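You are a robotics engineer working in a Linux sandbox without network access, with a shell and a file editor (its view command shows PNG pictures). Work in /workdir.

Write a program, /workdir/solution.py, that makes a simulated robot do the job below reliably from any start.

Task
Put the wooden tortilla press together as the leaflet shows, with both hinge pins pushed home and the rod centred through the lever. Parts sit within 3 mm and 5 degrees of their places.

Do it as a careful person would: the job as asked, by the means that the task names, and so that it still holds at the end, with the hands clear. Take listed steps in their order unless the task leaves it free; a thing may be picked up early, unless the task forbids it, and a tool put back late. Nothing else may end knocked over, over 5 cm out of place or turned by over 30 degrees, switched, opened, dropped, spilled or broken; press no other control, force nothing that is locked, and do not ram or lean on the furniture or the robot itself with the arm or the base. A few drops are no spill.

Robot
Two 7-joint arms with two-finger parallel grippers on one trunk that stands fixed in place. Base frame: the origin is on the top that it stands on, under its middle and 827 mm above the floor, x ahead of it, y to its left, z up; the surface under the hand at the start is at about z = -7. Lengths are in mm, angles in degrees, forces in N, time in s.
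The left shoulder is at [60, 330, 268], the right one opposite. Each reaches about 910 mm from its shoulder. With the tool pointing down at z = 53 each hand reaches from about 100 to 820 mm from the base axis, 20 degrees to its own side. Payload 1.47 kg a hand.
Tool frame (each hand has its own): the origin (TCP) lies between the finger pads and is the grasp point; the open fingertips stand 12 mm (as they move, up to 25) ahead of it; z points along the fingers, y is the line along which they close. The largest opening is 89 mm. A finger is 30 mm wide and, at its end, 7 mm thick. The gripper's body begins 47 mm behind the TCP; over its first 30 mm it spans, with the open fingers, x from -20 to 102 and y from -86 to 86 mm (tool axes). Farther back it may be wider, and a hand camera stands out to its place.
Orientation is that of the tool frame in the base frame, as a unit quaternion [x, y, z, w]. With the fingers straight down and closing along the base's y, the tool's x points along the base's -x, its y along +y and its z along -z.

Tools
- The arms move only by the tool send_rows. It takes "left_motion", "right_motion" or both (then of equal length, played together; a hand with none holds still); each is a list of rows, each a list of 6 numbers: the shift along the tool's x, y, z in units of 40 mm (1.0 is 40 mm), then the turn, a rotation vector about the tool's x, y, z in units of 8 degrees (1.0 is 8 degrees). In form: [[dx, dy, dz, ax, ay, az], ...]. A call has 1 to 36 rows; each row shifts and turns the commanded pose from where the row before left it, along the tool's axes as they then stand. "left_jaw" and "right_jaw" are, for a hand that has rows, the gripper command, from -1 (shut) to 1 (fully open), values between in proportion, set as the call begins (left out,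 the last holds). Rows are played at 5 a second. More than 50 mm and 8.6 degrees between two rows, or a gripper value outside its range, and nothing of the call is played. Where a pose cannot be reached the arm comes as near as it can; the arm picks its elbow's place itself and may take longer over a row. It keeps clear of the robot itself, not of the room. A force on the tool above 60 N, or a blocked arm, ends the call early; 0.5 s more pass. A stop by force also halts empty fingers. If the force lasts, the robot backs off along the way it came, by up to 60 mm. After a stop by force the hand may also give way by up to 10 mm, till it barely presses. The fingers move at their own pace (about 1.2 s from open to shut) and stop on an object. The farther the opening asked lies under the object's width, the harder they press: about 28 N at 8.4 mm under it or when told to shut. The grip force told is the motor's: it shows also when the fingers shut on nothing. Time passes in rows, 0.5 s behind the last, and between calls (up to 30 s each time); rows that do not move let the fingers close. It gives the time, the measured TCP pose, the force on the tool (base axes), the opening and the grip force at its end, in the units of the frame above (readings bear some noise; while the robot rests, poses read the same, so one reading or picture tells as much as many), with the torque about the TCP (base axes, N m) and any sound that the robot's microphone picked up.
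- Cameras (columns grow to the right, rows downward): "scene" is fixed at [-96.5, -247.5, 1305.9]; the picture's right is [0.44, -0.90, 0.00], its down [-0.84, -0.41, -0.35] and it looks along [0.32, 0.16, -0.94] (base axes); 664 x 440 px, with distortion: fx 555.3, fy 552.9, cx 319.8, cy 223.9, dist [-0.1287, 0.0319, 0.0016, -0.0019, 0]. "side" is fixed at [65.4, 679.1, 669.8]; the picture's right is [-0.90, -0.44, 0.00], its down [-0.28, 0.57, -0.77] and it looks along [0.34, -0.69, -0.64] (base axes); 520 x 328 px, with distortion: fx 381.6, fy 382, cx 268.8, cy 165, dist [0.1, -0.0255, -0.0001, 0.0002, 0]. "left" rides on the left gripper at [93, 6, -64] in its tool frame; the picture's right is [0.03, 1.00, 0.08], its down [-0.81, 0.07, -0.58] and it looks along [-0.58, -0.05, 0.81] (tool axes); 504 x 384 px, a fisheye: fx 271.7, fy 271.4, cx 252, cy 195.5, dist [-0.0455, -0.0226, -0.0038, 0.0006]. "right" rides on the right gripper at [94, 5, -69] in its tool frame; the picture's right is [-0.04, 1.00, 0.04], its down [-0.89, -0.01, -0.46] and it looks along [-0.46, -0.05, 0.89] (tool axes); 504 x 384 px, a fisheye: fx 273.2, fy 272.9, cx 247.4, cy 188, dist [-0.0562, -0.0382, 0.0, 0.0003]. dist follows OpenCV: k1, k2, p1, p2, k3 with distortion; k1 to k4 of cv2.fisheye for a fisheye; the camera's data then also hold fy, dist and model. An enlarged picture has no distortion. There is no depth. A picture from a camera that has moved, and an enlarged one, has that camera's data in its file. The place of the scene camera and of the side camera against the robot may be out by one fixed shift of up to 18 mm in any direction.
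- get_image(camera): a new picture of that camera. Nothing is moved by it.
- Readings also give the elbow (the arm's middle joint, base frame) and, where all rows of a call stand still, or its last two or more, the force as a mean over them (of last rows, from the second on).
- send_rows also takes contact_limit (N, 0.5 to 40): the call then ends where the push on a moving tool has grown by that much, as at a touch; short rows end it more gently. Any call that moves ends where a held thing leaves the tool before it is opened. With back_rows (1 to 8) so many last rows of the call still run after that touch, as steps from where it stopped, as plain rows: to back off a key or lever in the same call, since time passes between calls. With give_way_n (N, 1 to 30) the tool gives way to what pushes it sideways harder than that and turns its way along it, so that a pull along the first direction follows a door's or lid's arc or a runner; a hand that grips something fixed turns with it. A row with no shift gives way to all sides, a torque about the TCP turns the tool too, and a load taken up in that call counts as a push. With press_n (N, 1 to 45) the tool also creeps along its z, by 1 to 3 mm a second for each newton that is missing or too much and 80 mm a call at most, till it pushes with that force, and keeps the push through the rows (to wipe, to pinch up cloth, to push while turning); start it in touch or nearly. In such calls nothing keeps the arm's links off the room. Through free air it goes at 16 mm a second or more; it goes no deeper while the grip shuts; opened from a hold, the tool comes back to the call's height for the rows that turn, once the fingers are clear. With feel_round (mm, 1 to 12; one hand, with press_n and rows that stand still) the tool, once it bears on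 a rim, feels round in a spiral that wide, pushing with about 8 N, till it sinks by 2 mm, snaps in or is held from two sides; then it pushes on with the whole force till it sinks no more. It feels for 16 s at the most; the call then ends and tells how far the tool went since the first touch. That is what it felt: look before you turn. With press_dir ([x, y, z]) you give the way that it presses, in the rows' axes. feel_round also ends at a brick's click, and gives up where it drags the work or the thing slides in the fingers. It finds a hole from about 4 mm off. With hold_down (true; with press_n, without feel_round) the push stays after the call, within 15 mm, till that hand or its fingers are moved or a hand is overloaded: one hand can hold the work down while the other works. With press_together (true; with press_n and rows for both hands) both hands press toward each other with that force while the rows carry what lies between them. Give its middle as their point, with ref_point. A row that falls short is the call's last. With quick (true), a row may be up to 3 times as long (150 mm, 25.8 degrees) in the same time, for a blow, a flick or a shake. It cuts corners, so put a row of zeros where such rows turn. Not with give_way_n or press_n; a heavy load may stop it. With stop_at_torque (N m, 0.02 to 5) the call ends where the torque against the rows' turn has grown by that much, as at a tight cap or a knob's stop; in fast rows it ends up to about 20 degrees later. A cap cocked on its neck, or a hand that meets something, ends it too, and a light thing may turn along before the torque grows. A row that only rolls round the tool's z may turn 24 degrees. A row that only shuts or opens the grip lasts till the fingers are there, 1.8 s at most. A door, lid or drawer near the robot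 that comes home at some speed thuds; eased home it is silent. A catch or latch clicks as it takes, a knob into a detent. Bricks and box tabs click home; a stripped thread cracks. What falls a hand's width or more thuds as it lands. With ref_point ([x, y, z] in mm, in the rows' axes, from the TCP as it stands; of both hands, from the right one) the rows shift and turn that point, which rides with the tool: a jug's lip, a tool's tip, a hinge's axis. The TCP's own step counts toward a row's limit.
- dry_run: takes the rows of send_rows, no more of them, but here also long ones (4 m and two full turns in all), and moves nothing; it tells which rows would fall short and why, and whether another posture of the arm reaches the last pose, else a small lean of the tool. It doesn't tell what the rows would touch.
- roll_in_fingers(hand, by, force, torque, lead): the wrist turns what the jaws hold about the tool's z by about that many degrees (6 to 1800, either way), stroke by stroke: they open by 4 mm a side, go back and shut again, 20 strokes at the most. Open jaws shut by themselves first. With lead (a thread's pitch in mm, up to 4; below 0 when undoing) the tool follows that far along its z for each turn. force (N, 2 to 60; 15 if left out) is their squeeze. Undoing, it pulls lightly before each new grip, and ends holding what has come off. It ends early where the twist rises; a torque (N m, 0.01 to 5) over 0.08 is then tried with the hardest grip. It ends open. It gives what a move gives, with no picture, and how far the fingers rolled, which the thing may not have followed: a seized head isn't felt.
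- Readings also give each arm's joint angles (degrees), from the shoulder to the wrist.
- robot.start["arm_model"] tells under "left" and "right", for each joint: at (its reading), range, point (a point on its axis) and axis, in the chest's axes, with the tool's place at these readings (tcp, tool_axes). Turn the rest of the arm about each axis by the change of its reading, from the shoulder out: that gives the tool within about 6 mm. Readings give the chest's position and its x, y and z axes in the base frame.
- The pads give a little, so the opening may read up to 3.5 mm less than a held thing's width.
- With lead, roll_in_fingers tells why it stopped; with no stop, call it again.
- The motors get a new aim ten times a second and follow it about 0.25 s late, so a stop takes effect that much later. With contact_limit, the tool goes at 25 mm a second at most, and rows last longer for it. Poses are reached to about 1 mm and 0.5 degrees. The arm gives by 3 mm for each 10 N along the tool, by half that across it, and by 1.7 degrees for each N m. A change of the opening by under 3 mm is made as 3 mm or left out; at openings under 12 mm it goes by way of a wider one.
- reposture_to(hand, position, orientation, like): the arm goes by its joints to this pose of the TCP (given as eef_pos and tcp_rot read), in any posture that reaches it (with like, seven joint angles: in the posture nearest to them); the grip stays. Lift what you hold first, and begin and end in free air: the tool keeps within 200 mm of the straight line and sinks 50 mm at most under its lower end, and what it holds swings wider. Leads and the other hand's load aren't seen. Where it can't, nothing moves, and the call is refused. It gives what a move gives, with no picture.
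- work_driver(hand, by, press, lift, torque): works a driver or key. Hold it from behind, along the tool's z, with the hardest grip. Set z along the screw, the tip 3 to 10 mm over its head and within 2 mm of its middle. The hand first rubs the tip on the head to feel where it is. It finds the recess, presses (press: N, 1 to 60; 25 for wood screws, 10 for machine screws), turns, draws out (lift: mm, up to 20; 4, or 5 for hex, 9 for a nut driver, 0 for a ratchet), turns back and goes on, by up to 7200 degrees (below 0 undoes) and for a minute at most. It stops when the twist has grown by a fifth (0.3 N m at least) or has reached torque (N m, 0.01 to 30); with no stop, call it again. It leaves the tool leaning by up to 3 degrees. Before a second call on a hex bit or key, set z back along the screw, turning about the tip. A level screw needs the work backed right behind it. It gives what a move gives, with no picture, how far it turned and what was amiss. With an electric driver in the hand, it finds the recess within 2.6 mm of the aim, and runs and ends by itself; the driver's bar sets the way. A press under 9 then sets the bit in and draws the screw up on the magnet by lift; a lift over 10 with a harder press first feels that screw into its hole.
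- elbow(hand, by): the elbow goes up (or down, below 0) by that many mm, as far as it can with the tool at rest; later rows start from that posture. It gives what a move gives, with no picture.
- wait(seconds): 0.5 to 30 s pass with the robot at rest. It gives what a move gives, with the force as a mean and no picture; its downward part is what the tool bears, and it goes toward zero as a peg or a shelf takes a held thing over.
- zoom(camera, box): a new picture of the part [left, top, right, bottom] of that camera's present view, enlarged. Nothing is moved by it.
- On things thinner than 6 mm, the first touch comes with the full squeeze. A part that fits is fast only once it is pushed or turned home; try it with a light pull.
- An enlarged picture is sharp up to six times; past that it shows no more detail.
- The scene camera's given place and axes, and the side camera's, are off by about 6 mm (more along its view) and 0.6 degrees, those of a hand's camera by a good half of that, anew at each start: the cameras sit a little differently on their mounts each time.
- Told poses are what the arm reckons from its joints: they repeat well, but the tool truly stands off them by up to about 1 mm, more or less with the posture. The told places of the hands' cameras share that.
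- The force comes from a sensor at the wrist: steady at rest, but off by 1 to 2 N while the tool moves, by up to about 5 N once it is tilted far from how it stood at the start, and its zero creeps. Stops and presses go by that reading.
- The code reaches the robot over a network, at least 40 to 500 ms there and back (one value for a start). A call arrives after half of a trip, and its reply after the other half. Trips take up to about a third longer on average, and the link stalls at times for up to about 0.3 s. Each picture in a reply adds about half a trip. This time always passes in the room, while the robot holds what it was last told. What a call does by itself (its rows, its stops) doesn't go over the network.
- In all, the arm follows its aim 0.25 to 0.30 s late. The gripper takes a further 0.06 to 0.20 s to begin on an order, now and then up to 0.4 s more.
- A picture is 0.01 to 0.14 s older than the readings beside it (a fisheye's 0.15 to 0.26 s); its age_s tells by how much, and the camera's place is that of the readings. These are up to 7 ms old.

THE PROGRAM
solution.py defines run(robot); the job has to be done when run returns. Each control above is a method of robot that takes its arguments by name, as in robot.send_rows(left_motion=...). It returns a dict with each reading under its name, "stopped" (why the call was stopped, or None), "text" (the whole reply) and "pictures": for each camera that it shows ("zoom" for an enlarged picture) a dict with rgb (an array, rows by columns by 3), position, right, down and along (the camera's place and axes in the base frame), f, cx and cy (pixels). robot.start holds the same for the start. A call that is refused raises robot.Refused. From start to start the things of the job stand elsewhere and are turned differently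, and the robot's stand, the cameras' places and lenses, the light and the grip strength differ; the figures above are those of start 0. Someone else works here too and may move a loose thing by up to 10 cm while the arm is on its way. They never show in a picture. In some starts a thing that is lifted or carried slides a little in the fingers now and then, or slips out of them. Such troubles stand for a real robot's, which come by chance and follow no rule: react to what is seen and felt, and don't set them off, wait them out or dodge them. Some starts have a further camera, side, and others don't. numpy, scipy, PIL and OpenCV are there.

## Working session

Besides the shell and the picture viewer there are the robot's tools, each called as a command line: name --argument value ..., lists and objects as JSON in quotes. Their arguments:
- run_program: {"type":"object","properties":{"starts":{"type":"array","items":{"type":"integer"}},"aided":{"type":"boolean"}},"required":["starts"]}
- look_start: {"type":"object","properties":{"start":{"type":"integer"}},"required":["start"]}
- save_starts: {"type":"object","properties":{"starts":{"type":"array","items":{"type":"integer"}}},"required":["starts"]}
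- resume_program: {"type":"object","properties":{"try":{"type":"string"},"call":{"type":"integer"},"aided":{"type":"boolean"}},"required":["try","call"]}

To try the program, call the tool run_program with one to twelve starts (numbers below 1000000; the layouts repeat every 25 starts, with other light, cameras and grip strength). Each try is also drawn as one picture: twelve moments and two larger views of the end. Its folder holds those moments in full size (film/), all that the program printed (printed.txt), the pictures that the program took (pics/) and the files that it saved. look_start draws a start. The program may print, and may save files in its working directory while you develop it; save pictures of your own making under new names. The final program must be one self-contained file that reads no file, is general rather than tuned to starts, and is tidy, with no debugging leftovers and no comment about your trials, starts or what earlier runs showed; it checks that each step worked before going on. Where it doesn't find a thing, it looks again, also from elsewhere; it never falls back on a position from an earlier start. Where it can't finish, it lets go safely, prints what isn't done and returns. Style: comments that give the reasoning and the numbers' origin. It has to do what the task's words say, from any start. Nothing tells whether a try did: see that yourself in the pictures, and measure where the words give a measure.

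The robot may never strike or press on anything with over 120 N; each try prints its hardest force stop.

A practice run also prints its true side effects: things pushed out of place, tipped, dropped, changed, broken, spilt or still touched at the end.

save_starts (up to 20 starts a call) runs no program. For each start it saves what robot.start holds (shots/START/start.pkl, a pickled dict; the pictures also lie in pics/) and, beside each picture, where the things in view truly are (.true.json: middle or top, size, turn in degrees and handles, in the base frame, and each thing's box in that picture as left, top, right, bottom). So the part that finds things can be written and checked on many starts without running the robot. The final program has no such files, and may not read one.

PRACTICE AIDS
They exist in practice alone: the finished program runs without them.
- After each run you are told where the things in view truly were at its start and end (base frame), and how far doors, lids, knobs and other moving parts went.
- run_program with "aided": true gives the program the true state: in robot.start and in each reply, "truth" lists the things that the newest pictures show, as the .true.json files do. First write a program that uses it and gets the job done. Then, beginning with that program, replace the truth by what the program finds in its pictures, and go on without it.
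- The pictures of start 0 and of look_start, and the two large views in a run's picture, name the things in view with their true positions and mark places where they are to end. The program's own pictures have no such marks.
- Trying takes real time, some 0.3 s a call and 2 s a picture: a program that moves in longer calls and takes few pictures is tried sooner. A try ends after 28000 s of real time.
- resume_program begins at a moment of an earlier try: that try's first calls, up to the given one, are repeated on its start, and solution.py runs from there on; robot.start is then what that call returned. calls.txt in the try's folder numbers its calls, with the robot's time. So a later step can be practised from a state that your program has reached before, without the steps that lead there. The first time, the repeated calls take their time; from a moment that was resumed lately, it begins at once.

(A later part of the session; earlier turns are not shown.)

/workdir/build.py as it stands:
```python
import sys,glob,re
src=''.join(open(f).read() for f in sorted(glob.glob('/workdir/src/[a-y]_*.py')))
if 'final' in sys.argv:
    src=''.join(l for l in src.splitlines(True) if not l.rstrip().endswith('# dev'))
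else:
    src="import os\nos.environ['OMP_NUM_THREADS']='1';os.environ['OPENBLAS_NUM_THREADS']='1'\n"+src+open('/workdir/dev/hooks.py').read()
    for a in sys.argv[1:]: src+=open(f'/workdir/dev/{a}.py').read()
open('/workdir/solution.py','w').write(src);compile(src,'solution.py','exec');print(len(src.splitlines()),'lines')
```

```bash
cd /workdir && python build.py && wc -l solution.py src/*.py && cat ev.sh && cat dev/hooks.py
```

```text
2206 lines
  2206 solution.py
    87 src/a_geom.py
   314 src/b_shapes.py
    83 src/c_arm.py
   217 src/d_vision.py
   239 src/e_detect.py
   202 src/f_hand.py
   485 src/g_plan.py
   500 src/h_job.py
  4333 total
#!/bin/bash
# events only
for r in "$@"; do echo "== $r"; grep -E "MOVE|TROUBLE|SEEN|Error|DONE|SURVEY" $r/log.txt | sed 's/  */ /g; s/\[ /[/g; s/-0\. /0 /g; s/0\. /0 /g; s/\.[0-9]* *\([] ]\)/&/g' | cut -c1-${W:-120}; done


# ---- dev hooks ----
import os, pickle, time, traceback
np.set_printoptions(suppress=True, linewidth=200, precision=2)
_t0 = time.time(); _n = [0]
def note(*a):
    with open('log.txt', 'a') as f: print(f'{time.time()-_t0:4.0f}', *a, file=f)
def show(tag, views, things, others):
    ims = []
    for v in views:
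        im = (255*(v.rgb/255.)**0.7).astype('u1')
        for t in things:
            L = carry(t.T, t.shape.outline(carry(inv(t.T), v.T[:3, 3]))[:, :3]); L = L[v.shows(L, others + [o for o in things if o is not t])]
            u = np.round(v.pixels(L)).astype(int); im[u[:, 1], u[:, 0]] = (0, 255, 0)
        ims.append(cv2.resize(im, (504, 504)))
    _n[0] += 1
    pickle.dump(dict(tag=tag,views=[dict(rgb=cv2.imencode('.png',v.rgb)[1],T=v.T,f=v.f,cast=v.cast,c=v.centre,near=[(t.kind,t.shape.boxes,t.T) for t in v.near]) for v in views[-4:]],things=[(t.kind,t.T) for t in things],others=[(t.kind,t.T) for t in others],scale=_job[0].bench.scale),open(f'f{_n[0]:03d}.pkl','wb'))
    if ims: cv2.imwrite(f'f{_n[0]:03d}_{tag}.jpg', np.hstack(ims[-4:])[..., ::-1], [cv2.IMWRITE_JPEG_QUALITY, 90]); note('   pic', _n[0])
_run = run; _job = []; _init = Job.__init__
def _init2(self, robot): _job.append(self); _init(self, robot)
Job.__init__ = _init2
def run(robot):
    try: _run(robot)
    except BaseException:
        note(traceback.format_exc()); raise SystemExit('crash, see log')
def keep_survey(job, overviews):
    _n[0] += 1; b = job.bench; views = sum(overviews, [])
    pickle.dump(dict(tag='survey',sizes=[len(o) for o in overviews],table=b.table,views=[dict(rgb=cv2.imencode('.png',v.rgb)[1],T=v.T,f=v.f,cast=v.cast,c=v.centre,near=[(t.kind,t.shape.boxes,t.T) for t in v.near]) for v in views],things=[(t.kind,t.T) for t in b.press],others=[(t.kind,t.T) for t in b.fixed+b.loose],scale=b.scale),open(f'f{_n[0]:03d}.pkl','wb')); note('   survey pic', _n[0])
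    if _n[0] == 1:
        pickle.dump({k: v for k, v in job.robot.start.items()}, open('start.pkl', 'wb'))
_KIND={'press base':'base','short hinge post':'short post','tall lever post':'tall post','hinge pin':'pin','pressing plate':'plate','press lever':'lever','lever rod':'rod','tortilla press board':'board'}
def _truth(robot, cams=('scene',)):
    out = []
    for c in cams:
        tr = robot.get_image(camera=c).get('truth') or []
        if isinstance(tr, dict): tr = tr.get('things') or [x for v in tr.values() for x in (v['things'] if isinstance(v, dict) else v)]
        out += [x for x in tr if x['name'] in _KIND and not any(o['centre'] == x['centre'] and o['name'] == x['name'] for o in out)]
    return out
def _judge(robot):
    tr = _truth(robot, ('scene', _job[0].hand.name))
    b = [x for x in tr if x['name'] == 'press base']
    if not b: return
    s = b[0]['size'][1] / 270; seats = [t for v in leaflet_steps(s).values() for t in v]
    def errs(d):
        B = pose(at=b[0]['centre']) @ turn(Z, b[0]['yaw'] + d)
        return [(_KIND[x['name']], min(np.linalg.norm((B @ t.T)[:3, 3] - x['centre']) for t in seats if t.kind == _KIND[x['name']])) for x in tr if _KIND[x['name']] in KIT]
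    E = min((errs(d) for d in np.linspace(-.5, .5, 11)), key=lambda E: sum(min(e, 5) ** 2 for _, e in E))
    note('JUDGE DONE', len(E), ' '.join(f'{k[:5]} {e:.1f}' for k, e in E))
_withdraw = Job.withdraw
def _withdraw2(self):
    _withdraw(self)
    try: _judge(self.robot)
    except Exception: note(traceback.format_exc())
Job.withdraw = _withdraw2
_keep = keep_survey
def keep_survey(job, overviews):
    _keep(job, overviews)
    try:
        f = f'f{_n[0]:03d}.pkl'; D = pickle.load(open(f, 'rb')); D['truth'] = _truth(job.robot); pickle.dump(D, open(f, 'wb')); _tr[:] = D['truth']
    except Exception: note(traceback.format_exc())
import fcntl
_Stock = Stocktaking; _tr = []
class Stocktaking:
    def __init__(self, *a): self.a = a
    def run(self):
        while True:
            for k in range(3):
                with open(f'/tmp/stock{k}.lock', 'w') as f:
                    try: fcntl.flock(f, fcntl.LOCK_EX | fcntl.LOCK_NB)
                    except OSError: continue
                    r = _Stock(*self.a).run()
                    for t in self.a[0].loose:
                        e = min([np.linalg.norm(t.T[:3, 3] - x['centre']) for x in _tr if _KIND[x['name']] == t.kind], default=-1)
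                        if e > 4.5: note('SURVEY ERR', t.kind, t.T[:3, 3], round(e, 1), [x['centre'] for x in _tr if _KIND[x['name']] == t.kind])
                    return r
            __import__('select').select([], [], [], 1)
```

run_program --starts '[25,1,2,28,29,5,6,7,8,9,35,11]' --aided true

```text
start 25: the program ran to its end; ended at 1165 s after 716 calls; force stops 0; side effects: none; picture: runs/027_start25/film.png
truly, at the start (base frame, mm): press base middle [342.0, 4.0, 18.0], turned -93.0 degrees; short hinge post middle [293.0, -333.0, 27.0], turned -133.0 degrees; tall lever post middle [190.0, -150.0, 49.0], turned -149.0 degrees; hinge pin middle [373.0, 351.0, 10.0], turned -23.0 degrees; short hinge post middle [511.0, -56.0, 27.0], turned 40.0 degrees; tall lever post middle [433.0, -362.0, 49.0], turned 95.0 degrees; hinge pin middle [425.0, -227.0, 10.0], turned -131.0 degrees; pressing plate middle [290.0, 215.0, 26.0], turned 83.0 degrees; press lever middle [340.0, -137.0, 14.0], turned 88.0 degrees; lever rod middle [211.0, -267.0, 17.0], turned 87.0 degrees; tortilla press board middle [352.0, 3.0, 6.0], turned -93.0 degrees; tortilla press leaflet middle [689.0, -62.0, 126.0], turned -98.0 degrees
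truly, at the end (base frame, mm): press base middle [343.0, 4.0, 18.0], turned -93.0 degrees; short hinge post middle [448.0, -69.0, 39.0], turned 87.0 degrees; tall lever post middle [231.0, -13.0, 61.0], turned -93.0 degrees; hinge pin middle [455.0, 63.0, 46.0], turned 88.0 degrees; short hinge post middle [455.0, 66.0, 39.0], turned 87.0 degrees; tall lever post middle [233.0, 32.0, 61.0], turned -93.0 degrees; hinge pin middle [448.0, -66.0, 46.0], turned -93.0 degrees; pressing plate middle [363.0, 3.0, 56.0], turned -93.0 degrees; press lever middle [342.0, 4.0, 89.0], turned -94.0 degrees; lever rod middle [232.0, 9.0, 89.0], turned -93.0 degrees; tortilla press board middle [352.0, 4.0, 6.0], turned -93.0 degrees

start 1: the program ran to its end; ended at 676 s after 436 calls; force stops 0; side effects: none; picture: runs/027_start1/film.png
truly, at the start (base frame, mm): press base middle [293.0, 37.0, 19.0], turned -175.0 degrees; short hinge post middle [207.0, -147.0, 28.0], turned 9.0 degrees; tall lever post middle [351.0, -326.0, 49.0], turned 87.0 degrees; hinge pin middle [484.0, 278.0, 11.0], turned -29.0 degrees; short hinge post middle [505.0, -247.0, 28.0], turned -179.0 degrees; tall lever post middle [488.0, -338.0, 49.0], turned -70.0 degrees; hinge pin middle [290.0, -186.0, 11.0], turned -120.0 degrees; pressing plate middle [279.0, 311.0, 27.0], turned 73.0 degrees; press lever middle [352.0, -123.0, 15.0], turned 94.0 degrees; lever rod middle [232.0, -250.0, 18.0], turned -88.0 degrees; tortilla press leaflet middle [673.0, 122.0, 127.0], turned -91.0 degrees; tortilla press board middle [347.0, 29.0, 6.0], turned -88.0 degrees
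truly, at the end (base frame, mm): press base middle [293.0, 36.0, 19.0], turned -175.0 degrees; short hinge post middle [236.0, -77.0, 39.0], turned 5.0 degrees; tall lever post middle [352.0, -326.0, 49.0], turned 87.0 degrees; hinge pin middle [239.0, -76.0, 46.0], turned -175.0 degrees; short hinge post middle [369.0, -65.0, 39.0], turned -175.0 degrees; tall lever post middle [488.0, -338.0, 49.0], turned -70.0 degrees; hinge pin middle [366.0, -66.0, 47.0], turned 5.0 degrees; pressing plate middle [295.0, 17.0, 56.0], turned -175.0 degrees; press lever middle [352.0, -123.0, 15.0], turned 94.0 degrees; lever rod middle [232.0, -251.0, 18.0], turned -88.0 degrees; tortilla press board middle [347.0, 28.0, 6.0], turned -88.0 degrees; tortilla press leaflet middle [673.0, 122.0, 127.0], turned -91.0 degrees
Giving up: no free way for the arm
Not done: tall posts in the close-set mortises; lever between the tall posts; rod centred through the lever

start 2: the program ran to its end; ended at 1891 s after 1203 calls; force stops 0; side effects: none; picture: runs/027_start2/film.png
truly, at the start (base frame, mm): press base middle [353.0, 132.0, 19.0], turned 99.0 degrees; short hinge post middle [426.0, -49.0, 27.0], turned -31.0 degrees; tall lever post middle [358.0, -342.0, 48.0], turned -56.0 degrees; hinge pin middle [469.0, 345.0, 8.0], turned -173.0 degrees; short hinge post middle [370.0, -224.0, 27.0], turned 92.0 degrees; tall lever post middle [444.0, -249.0, 48.0], turned -39.0 degrees; hinge pin middle [287.0, -334.0, 11.0], turned -129.0 degrees; pressing plate middle [302.0, 346.0, 26.0], turned -179.0 degrees; press lever middle [298.0, -88.0, 15.0], turned -39.0 degrees; lever rod middle [236.0, -250.0, 18.0], turned -84.0 degrees; tortilla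 press leaflet middle [649.0, 68.0, 128.0], turned -87.0 degrees; tortilla press board middle [332.0, 26.0, 7.0], turned -84.0 degrees
truly, at the end (base frame, mm): press base middle [353.0, 131.0, 19.0], turned 99.0 degrees; short hinge post middle [261.0, 51.0, 39.0], turned 99.0 degrees; tall lever post middle [455.0, 170.0, 60.0], turned 99.0 degrees; hinge pin middle [260.0, 54.0, 45.0], turned -81.0 degrees; short hinge post middle [240.0, 178.0, 39.0], turned -81.0 degrees; tall lever post middle [461.0, 127.0, 60.0], turned 99.0 degrees; hinge pin middle [240.0, 176.0, 45.0], turned 99.0 degrees; pressing plate middle [335.0, 128.0, 55.0], turned 99.0 degrees; press lever middle [354.0, 131.0, 87.0], turned 100.0 degrees; lever rod middle [458.0, 149.0, 86.0], turned 100.0 degrees; tortilla press leaflet middle [649.0, 68.0, 128.0], turned -87.0 degrees; tortilla press board middle [332.0, 26.0, 7.0], turned -84.0 degrees

start 28: the program ran to its end; ended at 386 s after 233 calls; force stops 0; side effects: none; picture: runs/027_start28/film.png
truly, at the start (base frame, mm): press base middle [369.0, 65.0, 20.0], turned -82.0 degrees; short hinge post middle [289.0, -325.0, 28.0], turned -163.0 degrees; tall lever post middle [350.0, -277.0, 50.0], turned -170.0 degrees; hinge pin middle [434.0, 351.0, 12.0], turned -90.0 degrees; short hinge post middle [522.0, -304.0, 28.0], turned 20.0 degrees; tall lever post middle [598.0, -272.0, 12.0], turned -122.0 degrees; hinge pin middle [466.0, -229.0, 12.0], turned 138.0 degrees; pressing plate middle [235.0, 284.0, 27.0], turned 95.0 degrees; press lever middle [395.0, -95.0, 16.0], turned 105.0 degrees; lever rod middle [244.0, -250.0, 18.0], turned -84.0 degrees; tortilla press board middle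 [341.0, 35.0, 7.0], turned -84.0 degrees; tortilla press leaflet middle [691.0, -37.0, 128.0], turned -86.0 degrees
truly, at the end (base frame, mm): press base middle [369.0, 65.0, 20.0], turned -82.0 degrees; short hinge post middle [485.0, 14.0, 40.0], turned 98.0 degrees; tall lever post middle [350.0, -277.0, 50.0], turned -170.0 degrees; hinge pin middle [434.0, 351.0, 12.0], turned -90.0 degrees; short hinge post middle [467.0, 146.0, 40.0], turned 98.0 degrees; tall lever post middle [598.0, -272.0, 12.0], turned -122.0 degrees; hinge pin middle [466.0, -229.0, 12.0], turned 138.0 degrees; pressing plate middle [385.0, 75.0, 74.0], turned -82.0 degrees; press lever middle [395.0, -95.0, 16.0], turned 105.0 degrees; lever rod middle [244.0, -250.0, 18.0], turned -84.0 degrees; tortilla press board middle [341.0, 35.0, 7.0], turned -84.0 degrees; tortilla press leaflet middle [691.0, -37.0, 128.0], turned -86.0 degrees
Giving up: no free way for the arm
Not done: plate between the short posts; hinge pins pushed home; tall posts in the close-set mortises; lever between the tall posts; rod centred through the lever

start 29: the program ran to its end; ended at 2125 s after 1208 calls; force stops 0; side effects: wp pin1 on the floor; picture: runs/027_start29/film.png
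truly, at the start (base frame, mm): press base middle [364.0, 5.0, 22.0], turned -95.0 degrees; short hinge post middle [449.0, -196.0, 30.0], turned -54.0 degrees; tall lever post middle [545.0, 23.0, 42.0], turned -114.0 degrees; hinge pin middle [603.0, 243.0, 5.0], turned -78.0 degrees; short hinge post middle [293.0, -211.0, 30.0], turned -88.0 degrees; tall lever post middle [151.0, -131.0, 8.0], turned 141.0 degrees; hinge pin middle [420.0, -368.0, 11.0], turned -56.0 degrees; pressing plate middle [349.0, 267.0, 29.0], turned 68.0 degrees; press lever middle [502.0, -293.0, 18.0], turned -7.0 degrees; lever rod middle [230.0, -247.0, 21.0], turned 85.0 degrees; tortilla press board middle [374.0, 4.0, 10.0], turned -95.0 degrees; tortilla press leaflet middle [682.0, -135.0, 131.0], turned -96.0 degrees
truly, at the end (base frame, mm): press base middle [365.0, 4.0, 22.0], turned -95.0 degrees; short hinge post middle [473.0, 57.0, 42.0], turned 85.0 degrees; tall lever post middle [545.0, 23.0, 42.0], turned -114.0 degrees; hinge pin middle [473.0, 55.0, 48.0], turned 85.0 degrees; short hinge post middle [461.0, -69.0, 42.0], turned 85.0 degrees; tall lever post middle [151.0, -131.0, 8.0], turned 141.0 degrees; hinge pin middle [47.0, -345.0, -815.0], turned 150.0 degrees; pressing plate middle [383.0, 1.0, 58.0], turned -95.0 degrees; press lever middle [502.0, -293.0, 18.0], turned -7.0 degrees; lever rod middle [230.0, -247.0, 21.0], turned 85.0 degrees; tortilla press board middle [374.0, 4.0, 10.0], turned -95.0 degrees; tortilla press leaflet middle [682.0, -135.0, 131.0], turned -96.0 degrees
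Giving up: the pin is not where it was
Not done: hinge pins pushed home; tall posts in the close-set mortises; lever between the tall posts; rod centred through the lever

start 5: the program ran to its end; ended at 818 s after 559 calls; force stops 0; side effects: none; picture: runs/027_start5/film.png
truly, at the start (base frame, mm): press base middle [372.0, 31.0, 20.0], turned -90.0 degrees; short hinge post middle [492.0, -347.0, 29.0], turned -146.0 degrees; tall lever post middle [525.0, -279.0, 51.0], turned 70.0 degrees; hinge pin middle [467.0, 364.0, 12.0], turned 177.0 degrees; short hinge post middle [231.0, -158.0, 29.0], turned -171.0 degrees; tall lever post middle [212.0, -300.0, 41.0], turned -162.0 degrees; hinge pin middle [371.0, -252.0, 12.0], turned 124.0 degrees; pressing plate middle [285.0, 282.0, 28.0], turned 8.0 degrees; press lever middle [405.0, -131.0, 16.0], turned 109.0 degrees; lever rod middle [257.0, -267.0, 19.0], turned -88.0 degrees; tortilla press board middle [375.0, 12.0, 8.0], turned -88.0 degrees; tortilla press leaflet middle [719.0, 67.0, 128.0], turned -81.0 degrees
truly, at the end (base frame, mm): press base middle [372.0, 31.0, 20.0], turned -90.0 degrees; short hinge post middle [480.0, 97.0, 41.0], turned -90.0 degrees; tall lever post middle [262.0, 54.0, 62.0], turned 90.0 degrees; hinge pin middle [480.0, 95.0, 48.0], turned 90.0 degrees; short hinge post middle [480.0, -36.0, 41.0], turned -90.0 degrees; tall lever post middle [212.0, -300.0, 41.0], turned -162.0 degrees; hinge pin middle [480.0, -33.0, 48.0], turned -90.0 degrees; pressing plate middle [391.0, 31.0, 57.0], turned -90.0 degrees; press lever middle [405.0, -131.0, 16.0], turned 109.0 degrees; lever rod middle [257.0, -267.0, 19.0], turned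 -88.0 degrees; tortilla press board middle [375.0, 12.0, 8.0], turned -88.0 degrees
Giving up: out of reach
Not done: tall posts in the close-set mortises; lever between the tall posts; rod centred through the lever

start 6: the program ran to its end; ended at 1097 s after 662 calls; force stops 0; side effects: none; picture: runs/027_start6/film.png
truly, at the start (base frame, mm): press base middle [346.0, -65.0, 14.0], turned -98.0 degrees; short hinge post middle [521.0, -417.0, 13.0], turned -138.0 degrees; tall lever post middle [193.0, -264.0, 33.0], turned 85.0 degrees; hinge pin middle [563.0, 271.0, 5.0], turned -158.0 degrees; short hinge post middle [522.0, -144.0, 22.0], turned -1.0 degrees; tall lever post middle [439.0, -267.0, 42.0], turned 80.0 degrees; hinge pin middle [416.0, -333.0, 6.0], turned 151.0 degrees; pressing plate middle [343.0, 210.0, 21.0], turned 12.0 degrees; press lever middle [379.0, -205.0, 10.0], turned 86.0 degrees; lever rod middle [241.0, -299.0, 12.0], turned 84.0 degrees; tortilla press board middle [386.0, -52.0, 2.0], turned -96.0 degrees; tortilla press leaflet middle [738.0, 3.0, 123.0], turned -106.0 degrees
truly, at the end (base frame, mm): press base middle [346.0, -68.0, 14.0], turned -97.0 degrees; short hinge post middle [439.0, -143.0, 33.0], turned -97.0 degrees; tall lever post middle [240.0, -77.0, 53.0], turned 82.0 degrees; hinge pin middle [454.0, -20.0, 40.0], turned 83.0 degrees; short hinge post middle [454.0, -18.0, 33.0], turned -97.0 degrees; tall lever post middle [245.0, -35.0, 53.0], turned 83.0 degrees; hinge pin middle [439.0, -141.0, 40.0], turned -98.0 degrees; pressing plate middle [364.0, -70.0, 49.0], turned -97.0 degrees; press lever middle [344.0, -73.0, 80.0], turned -99.0 degrees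; lever rod middle [243.0, -54.0, 80.0], turned -98.0 degrees; tortilla press board middle [386.0, -52.0, 2.0], turned -96.0 degrees
Not done: lever between the tall posts

start 7: the program ran to its end; ended at 1257 s after 784 calls; force stops 0; side effects: none; picture: runs/027_start7/film.png
truly, at the start (base frame, mm): press base middle [335.0, -31.0, 19.0], turned -95.0 degrees; short hinge post middle [492.0, -119.0, 28.0], turned 0.0 degrees; tall lever post middle [495.0, -45.0, 49.0], turned -171.0 degrees; hinge pin middle [441.0, 95.0, 11.0], turned 117.0 degrees; short hinge post middle [493.0, -197.0, 28.0], turned 174.0 degrees; tall lever post middle [390.0, -359.0, 49.0], turned -103.0 degrees; hinge pin middle [250.0, -250.0, 11.0], turned 106.0 degrees; pressing plate middle [290.0, 158.0, 27.0], turned -99.0 degrees; press lever middle [342.0, -182.0, 15.0], turned 78.0 degrees; lever rod middle [194.0, -298.0, 18.0], turned -95.0 degrees; tortilla press board middle [345.0, -32.0, 6.0], turned -95.0 degrees; tortilla press leaflet middle [702.0, -104.0, 126.0], turned -106.0 degrees
truly, at the end (base frame, mm): press base middle [336.0, -31.0, 19.0], turned -95.0 degrees; short hinge post middle [439.0, -108.0, 39.0], turned 85.0 degrees; tall lever post middle [228.0, 0.0, 61.0], turned 85.0 degrees; hinge pin middle [439.0, -105.0, 46.0], turned -95.0 degrees; short hinge post middle [451.0, 27.0, 39.0], turned -95.0 degrees; tall lever post middle [223.0, -44.0, 61.0], turned -95.0 degrees; hinge pin middle [450.0, 24.0, 47.0], turned 85.0 degrees; pressing plate middle [355.0, -33.0, 56.0], turned -95.0 degrees; press lever middle [334.0, -31.0, 90.0], turned -95.0 degrees; lever rod middle [225.0, -21.0, 89.0], turned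 -95.0 degrees; tortilla press board middle [345.0, -32.0, 6.0], turned -95.0 degrees

start 8: the program ran to its end; ended at 1046 s after 694 calls; force stops 0; side effects: none; picture: runs/027_start8/film.png
truly, at the start (base frame, mm): press base middle [398.0, 57.0, 23.0], turned 104.0 degrees; short hinge post middle [249.0, -346.0, 32.0], turned 78.0 degrees; tall lever post middle [569.0, -164.0, 9.0], turned 164.0 degrees; hinge pin middle [497.0, 226.0, 13.0], turned -151.0 degrees; short hinge post middle [406.0, -347.0, 32.0], turned -143.0 degrees; tall lever post middle [421.0, -233.0, 52.0], turned -132.0 degrees; hinge pin middle [462.0, -123.0, 16.0], turned -3.0 degrees; pressing plate middle [337.0, 249.0, 31.0], turned 87.0 degrees; press lever middle [290.0, -122.0, 19.0], turned 59.0 degrees; lever rod middle [254.0, -260.0, 22.0], turned 94.0 degrees; tortilla press board middle [357.0, 11.0, 11.0], turned -86.0 degrees; tortilla press leaflet middle [690.0, 66.0, 132.0], turned -82.0 degrees
truly, at the end (base frame, mm): press base middle [398.0, 58.0, 23.0], turned 104.0 degrees; short hinge post middle [313.0, -30.0, 43.0], turned 104.0 degrees; tall lever post middle [506.0, 63.0, 64.0], turned -76.0 degrees; hinge pin middle [283.0, 92.0, 50.0], turned 104.0 degrees; short hinge post middle [282.0, 94.0, 43.0], turned -76.0 degrees; tall lever post middle [495.0, 104.0, 64.0], turned -76.0 degrees; hinge pin middle [313.0, -27.0, 49.0], turned -76.0 degrees; pressing plate middle [380.0, 54.0, 59.0], turned 104.0 degrees; press lever middle [400.0, 59.0, 91.0], turned 103.0 degrees; lever rod middle [501.0, 83.0, 90.0], turned 104.0 degrees; tortilla press leaflet middle [690.0, 66.0, 132.0], turned -82.0 degrees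; tortilla press board middle [357.0, 12.0, 11.0], turned -86.0 degrees

start 9: the program ran to its end; ended at 1291 s after 825 calls; force stops 0; side effects: none; picture: runs/027_start9/film.png
truly, at the start (base frame, mm): press base middle [267.0, 33.0, 14.0], turned 7.0 degrees; short hinge post middle [598.0, -153.0, 2.0], turned -179.0 degrees; tall lever post middle [154.0, -186.0, 0.0], turned 127.0 degrees; hinge pin middle [498.0, 185.0, 6.0], turned -165.0 degrees; short hinge post middle [592.0, -20.0, 2.0], turned -79.0 degrees; tall lever post middle [453.0, -161.0, 43.0], turned 168.0 degrees; hinge pin middle [445.0, -362.0, -3.0], turned -171.0 degrees; pressing plate middle [329.0, 278.0, 22.0], turned 97.0 degrees; press lever middle [390.0, -127.0, 10.0], turned 108.0 degrees; lever rod middle [270.0, -245.0, 13.0], turned 94.0 degrees; tortilla press board middle [373.0, 29.0, 2.0], turned -86.0 degrees; tortilla press leaflet middle [718.0, -74.0, 123.0], turned -90.0 degrees
truly, at the end (base frame, mm): press base middle [266.0, 34.0, 14.0], turned 7.0 degrees; short hinge post middle [190.0, 130.0, 34.0], turned 7.0 degrees; tall lever post middle [257.0, -75.0, 55.0], turned -173.0 degrees; hinge pin middle [316.0, 145.0, 41.0], turned 7.0 degrees; short hinge post middle [318.0, 145.0, 34.0], turned 7.0 degrees; tall lever post middle [300.0, -70.0, 55.0], turned -173.0 degrees; hinge pin middle [193.0, 131.0, 40.0], turned -173.0 degrees; pressing plate middle [263.0, 52.0, 50.0], turned 7.0 degrees; press lever middle [265.0, 32.0, 82.0], turned 6.0 degrees; lever rod middle [278.0, -72.0, 82.0], turned 7.0 degrees; tortilla press board middle [373.0, 29.0, 2.0], turned -86.0 degrees; tortilla press leaflet middle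 [718.0, -74.0, 123.0], turned -90.0 degrees

start 35: the program ran to its end; ended at 1022 s after 653 calls; force stops 0; side effects: none; picture: runs/027_start35/film.png
truly, at the start (base frame, mm): press base middle [340.0, 3.0, 23.0], turned -96.0 degrees; short hinge post middle [353.0, -299.0, 32.0], turned 140.0 degrees; tall lever post middle [201.0, -200.0, 54.0], turned -137.0 degrees; hinge pin middle [461.0, 334.0, 15.0], turned -149.0 degrees; short hinge post middle [501.0, -380.0, 32.0], turned -112.0 degrees; tall lever post middle [435.0, -338.0, 54.0], turned -35.0 degrees; hinge pin middle [509.0, -153.0, 15.0], turned -93.0 degrees; pressing plate middle [301.0, 225.0, 31.0], turned -6.0 degrees; press lever middle [352.0, -149.0, 19.0], turned 90.0 degrees; lever rod middle [233.0, -299.0, 22.0], turned 92.0 degrees; tortilla press board middle [349.0, -16.0, 11.0], turned -88.0 degrees
truly, at the end (base frame, mm): press base middle [341.0, 3.0, 23.0], turned -96.0 degrees; short hinge post middle [442.0, -75.0, 44.0], turned -96.0 degrees; tall lever post middle [228.0, -8.0, 66.0], turned 84.0 degrees; hinge pin middle [457.0, 57.0, 51.0], turned 85.0 degrees; short hinge post middle [456.0, 59.0, 44.0], turned 84.0 degrees; tall lever post middle [233.0, 36.0, 66.0], turned 83.0 degrees; hinge pin middle [443.0, -73.0, 51.0], turned -96.0 degrees; pressing plate middle [361.0, 0.0, 61.0], turned -96.0 degrees; press lever middle [339.0, 2.0, 95.0], turned -97.0 degrees; lever rod middle [230.0, 14.0, 94.0], turned -96.0 degrees; tortilla press board middle [349.0, -16.0, 11.0], turned -88.0 degrees

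start 11: the program ran to its end; ended at 1085 s after 541 calls; force stops 0; side effects: none; picture: runs/027_start11/film.png
truly, at the start (base frame, mm): press base middle [331.0, 29.0, 13.0], turned -88.0 degrees; short hinge post middle [265.0, -251.0, 22.0], turned 47.0 degrees; tall lever post middle [416.0, -315.0, 42.0], turned -117.0 degrees; hinge pin middle [468.0, 175.0, 4.0], turned -136.0 degrees; short hinge post middle [505.0, -28.0, 12.0], turned 114.0 degrees; tall lever post middle [326.0, -262.0, 42.0], turned -127.0 degrees; hinge pin middle [177.0, -331.0, -3.0], turned 62.0 degrees; pressing plate middle [230.0, 263.0, 21.0], turned 11.0 degrees; press lever middle [355.0, -101.0, 10.0], turned 99.0 degrees; lever rod middle [230.0, -245.0, 12.0], turned -86.0 degrees; tortilla press board middle [329.0, 23.0, 2.0], turned -86.0 degrees; tortilla press leaflet middle [688.0, -17.0, 123.0], turned -74.0 degrees
truly, at the end (base frame, mm): press base middle [331.0, 28.0, 13.0], turned -88.0 degrees; short hinge post middle [435.0, -32.0, 33.0], turned 92.0 degrees; tall lever post middle [416.0, -315.0, 42.0], turned -117.0 degrees; hinge pin middle [431.0, 92.0, 40.0], turned 92.0 degrees; short hinge post middle [431.0, 94.0, 33.0], turned 92.0 degrees; tall lever post middle [326.0, -262.0, 42.0], turned -127.0 degrees; hinge pin middle [177.0, -331.0, -3.0], turned 62.0 degrees; pressing plate middle [349.0, 28.0, 49.0], turned -88.0 degrees; press lever middle [355.0, -102.0, 10.0], turned 99.0 degrees; lever rod middle [230.0, -246.0, 12.0], turned -86.0 degrees; tortilla press board middle [329.0, 22.0, 2.0], turned -86.0 degrees
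truly, parts that move: mill crank turns from 0 (shut) to 360 (open) degrees: -0 at the start, -0 to -0 on the way, -0 at the end; mill setting screw turns from 0 (shut) to 180 (open) degrees: 74.8 at the start, 74.8 to 74.8 on the way, 74.8 at the end
Giving up: no free way for the arm
Not done: hinge pins pushed home; tall posts in the close-set mortises; lever between the tall posts; rod centred through the lever
```

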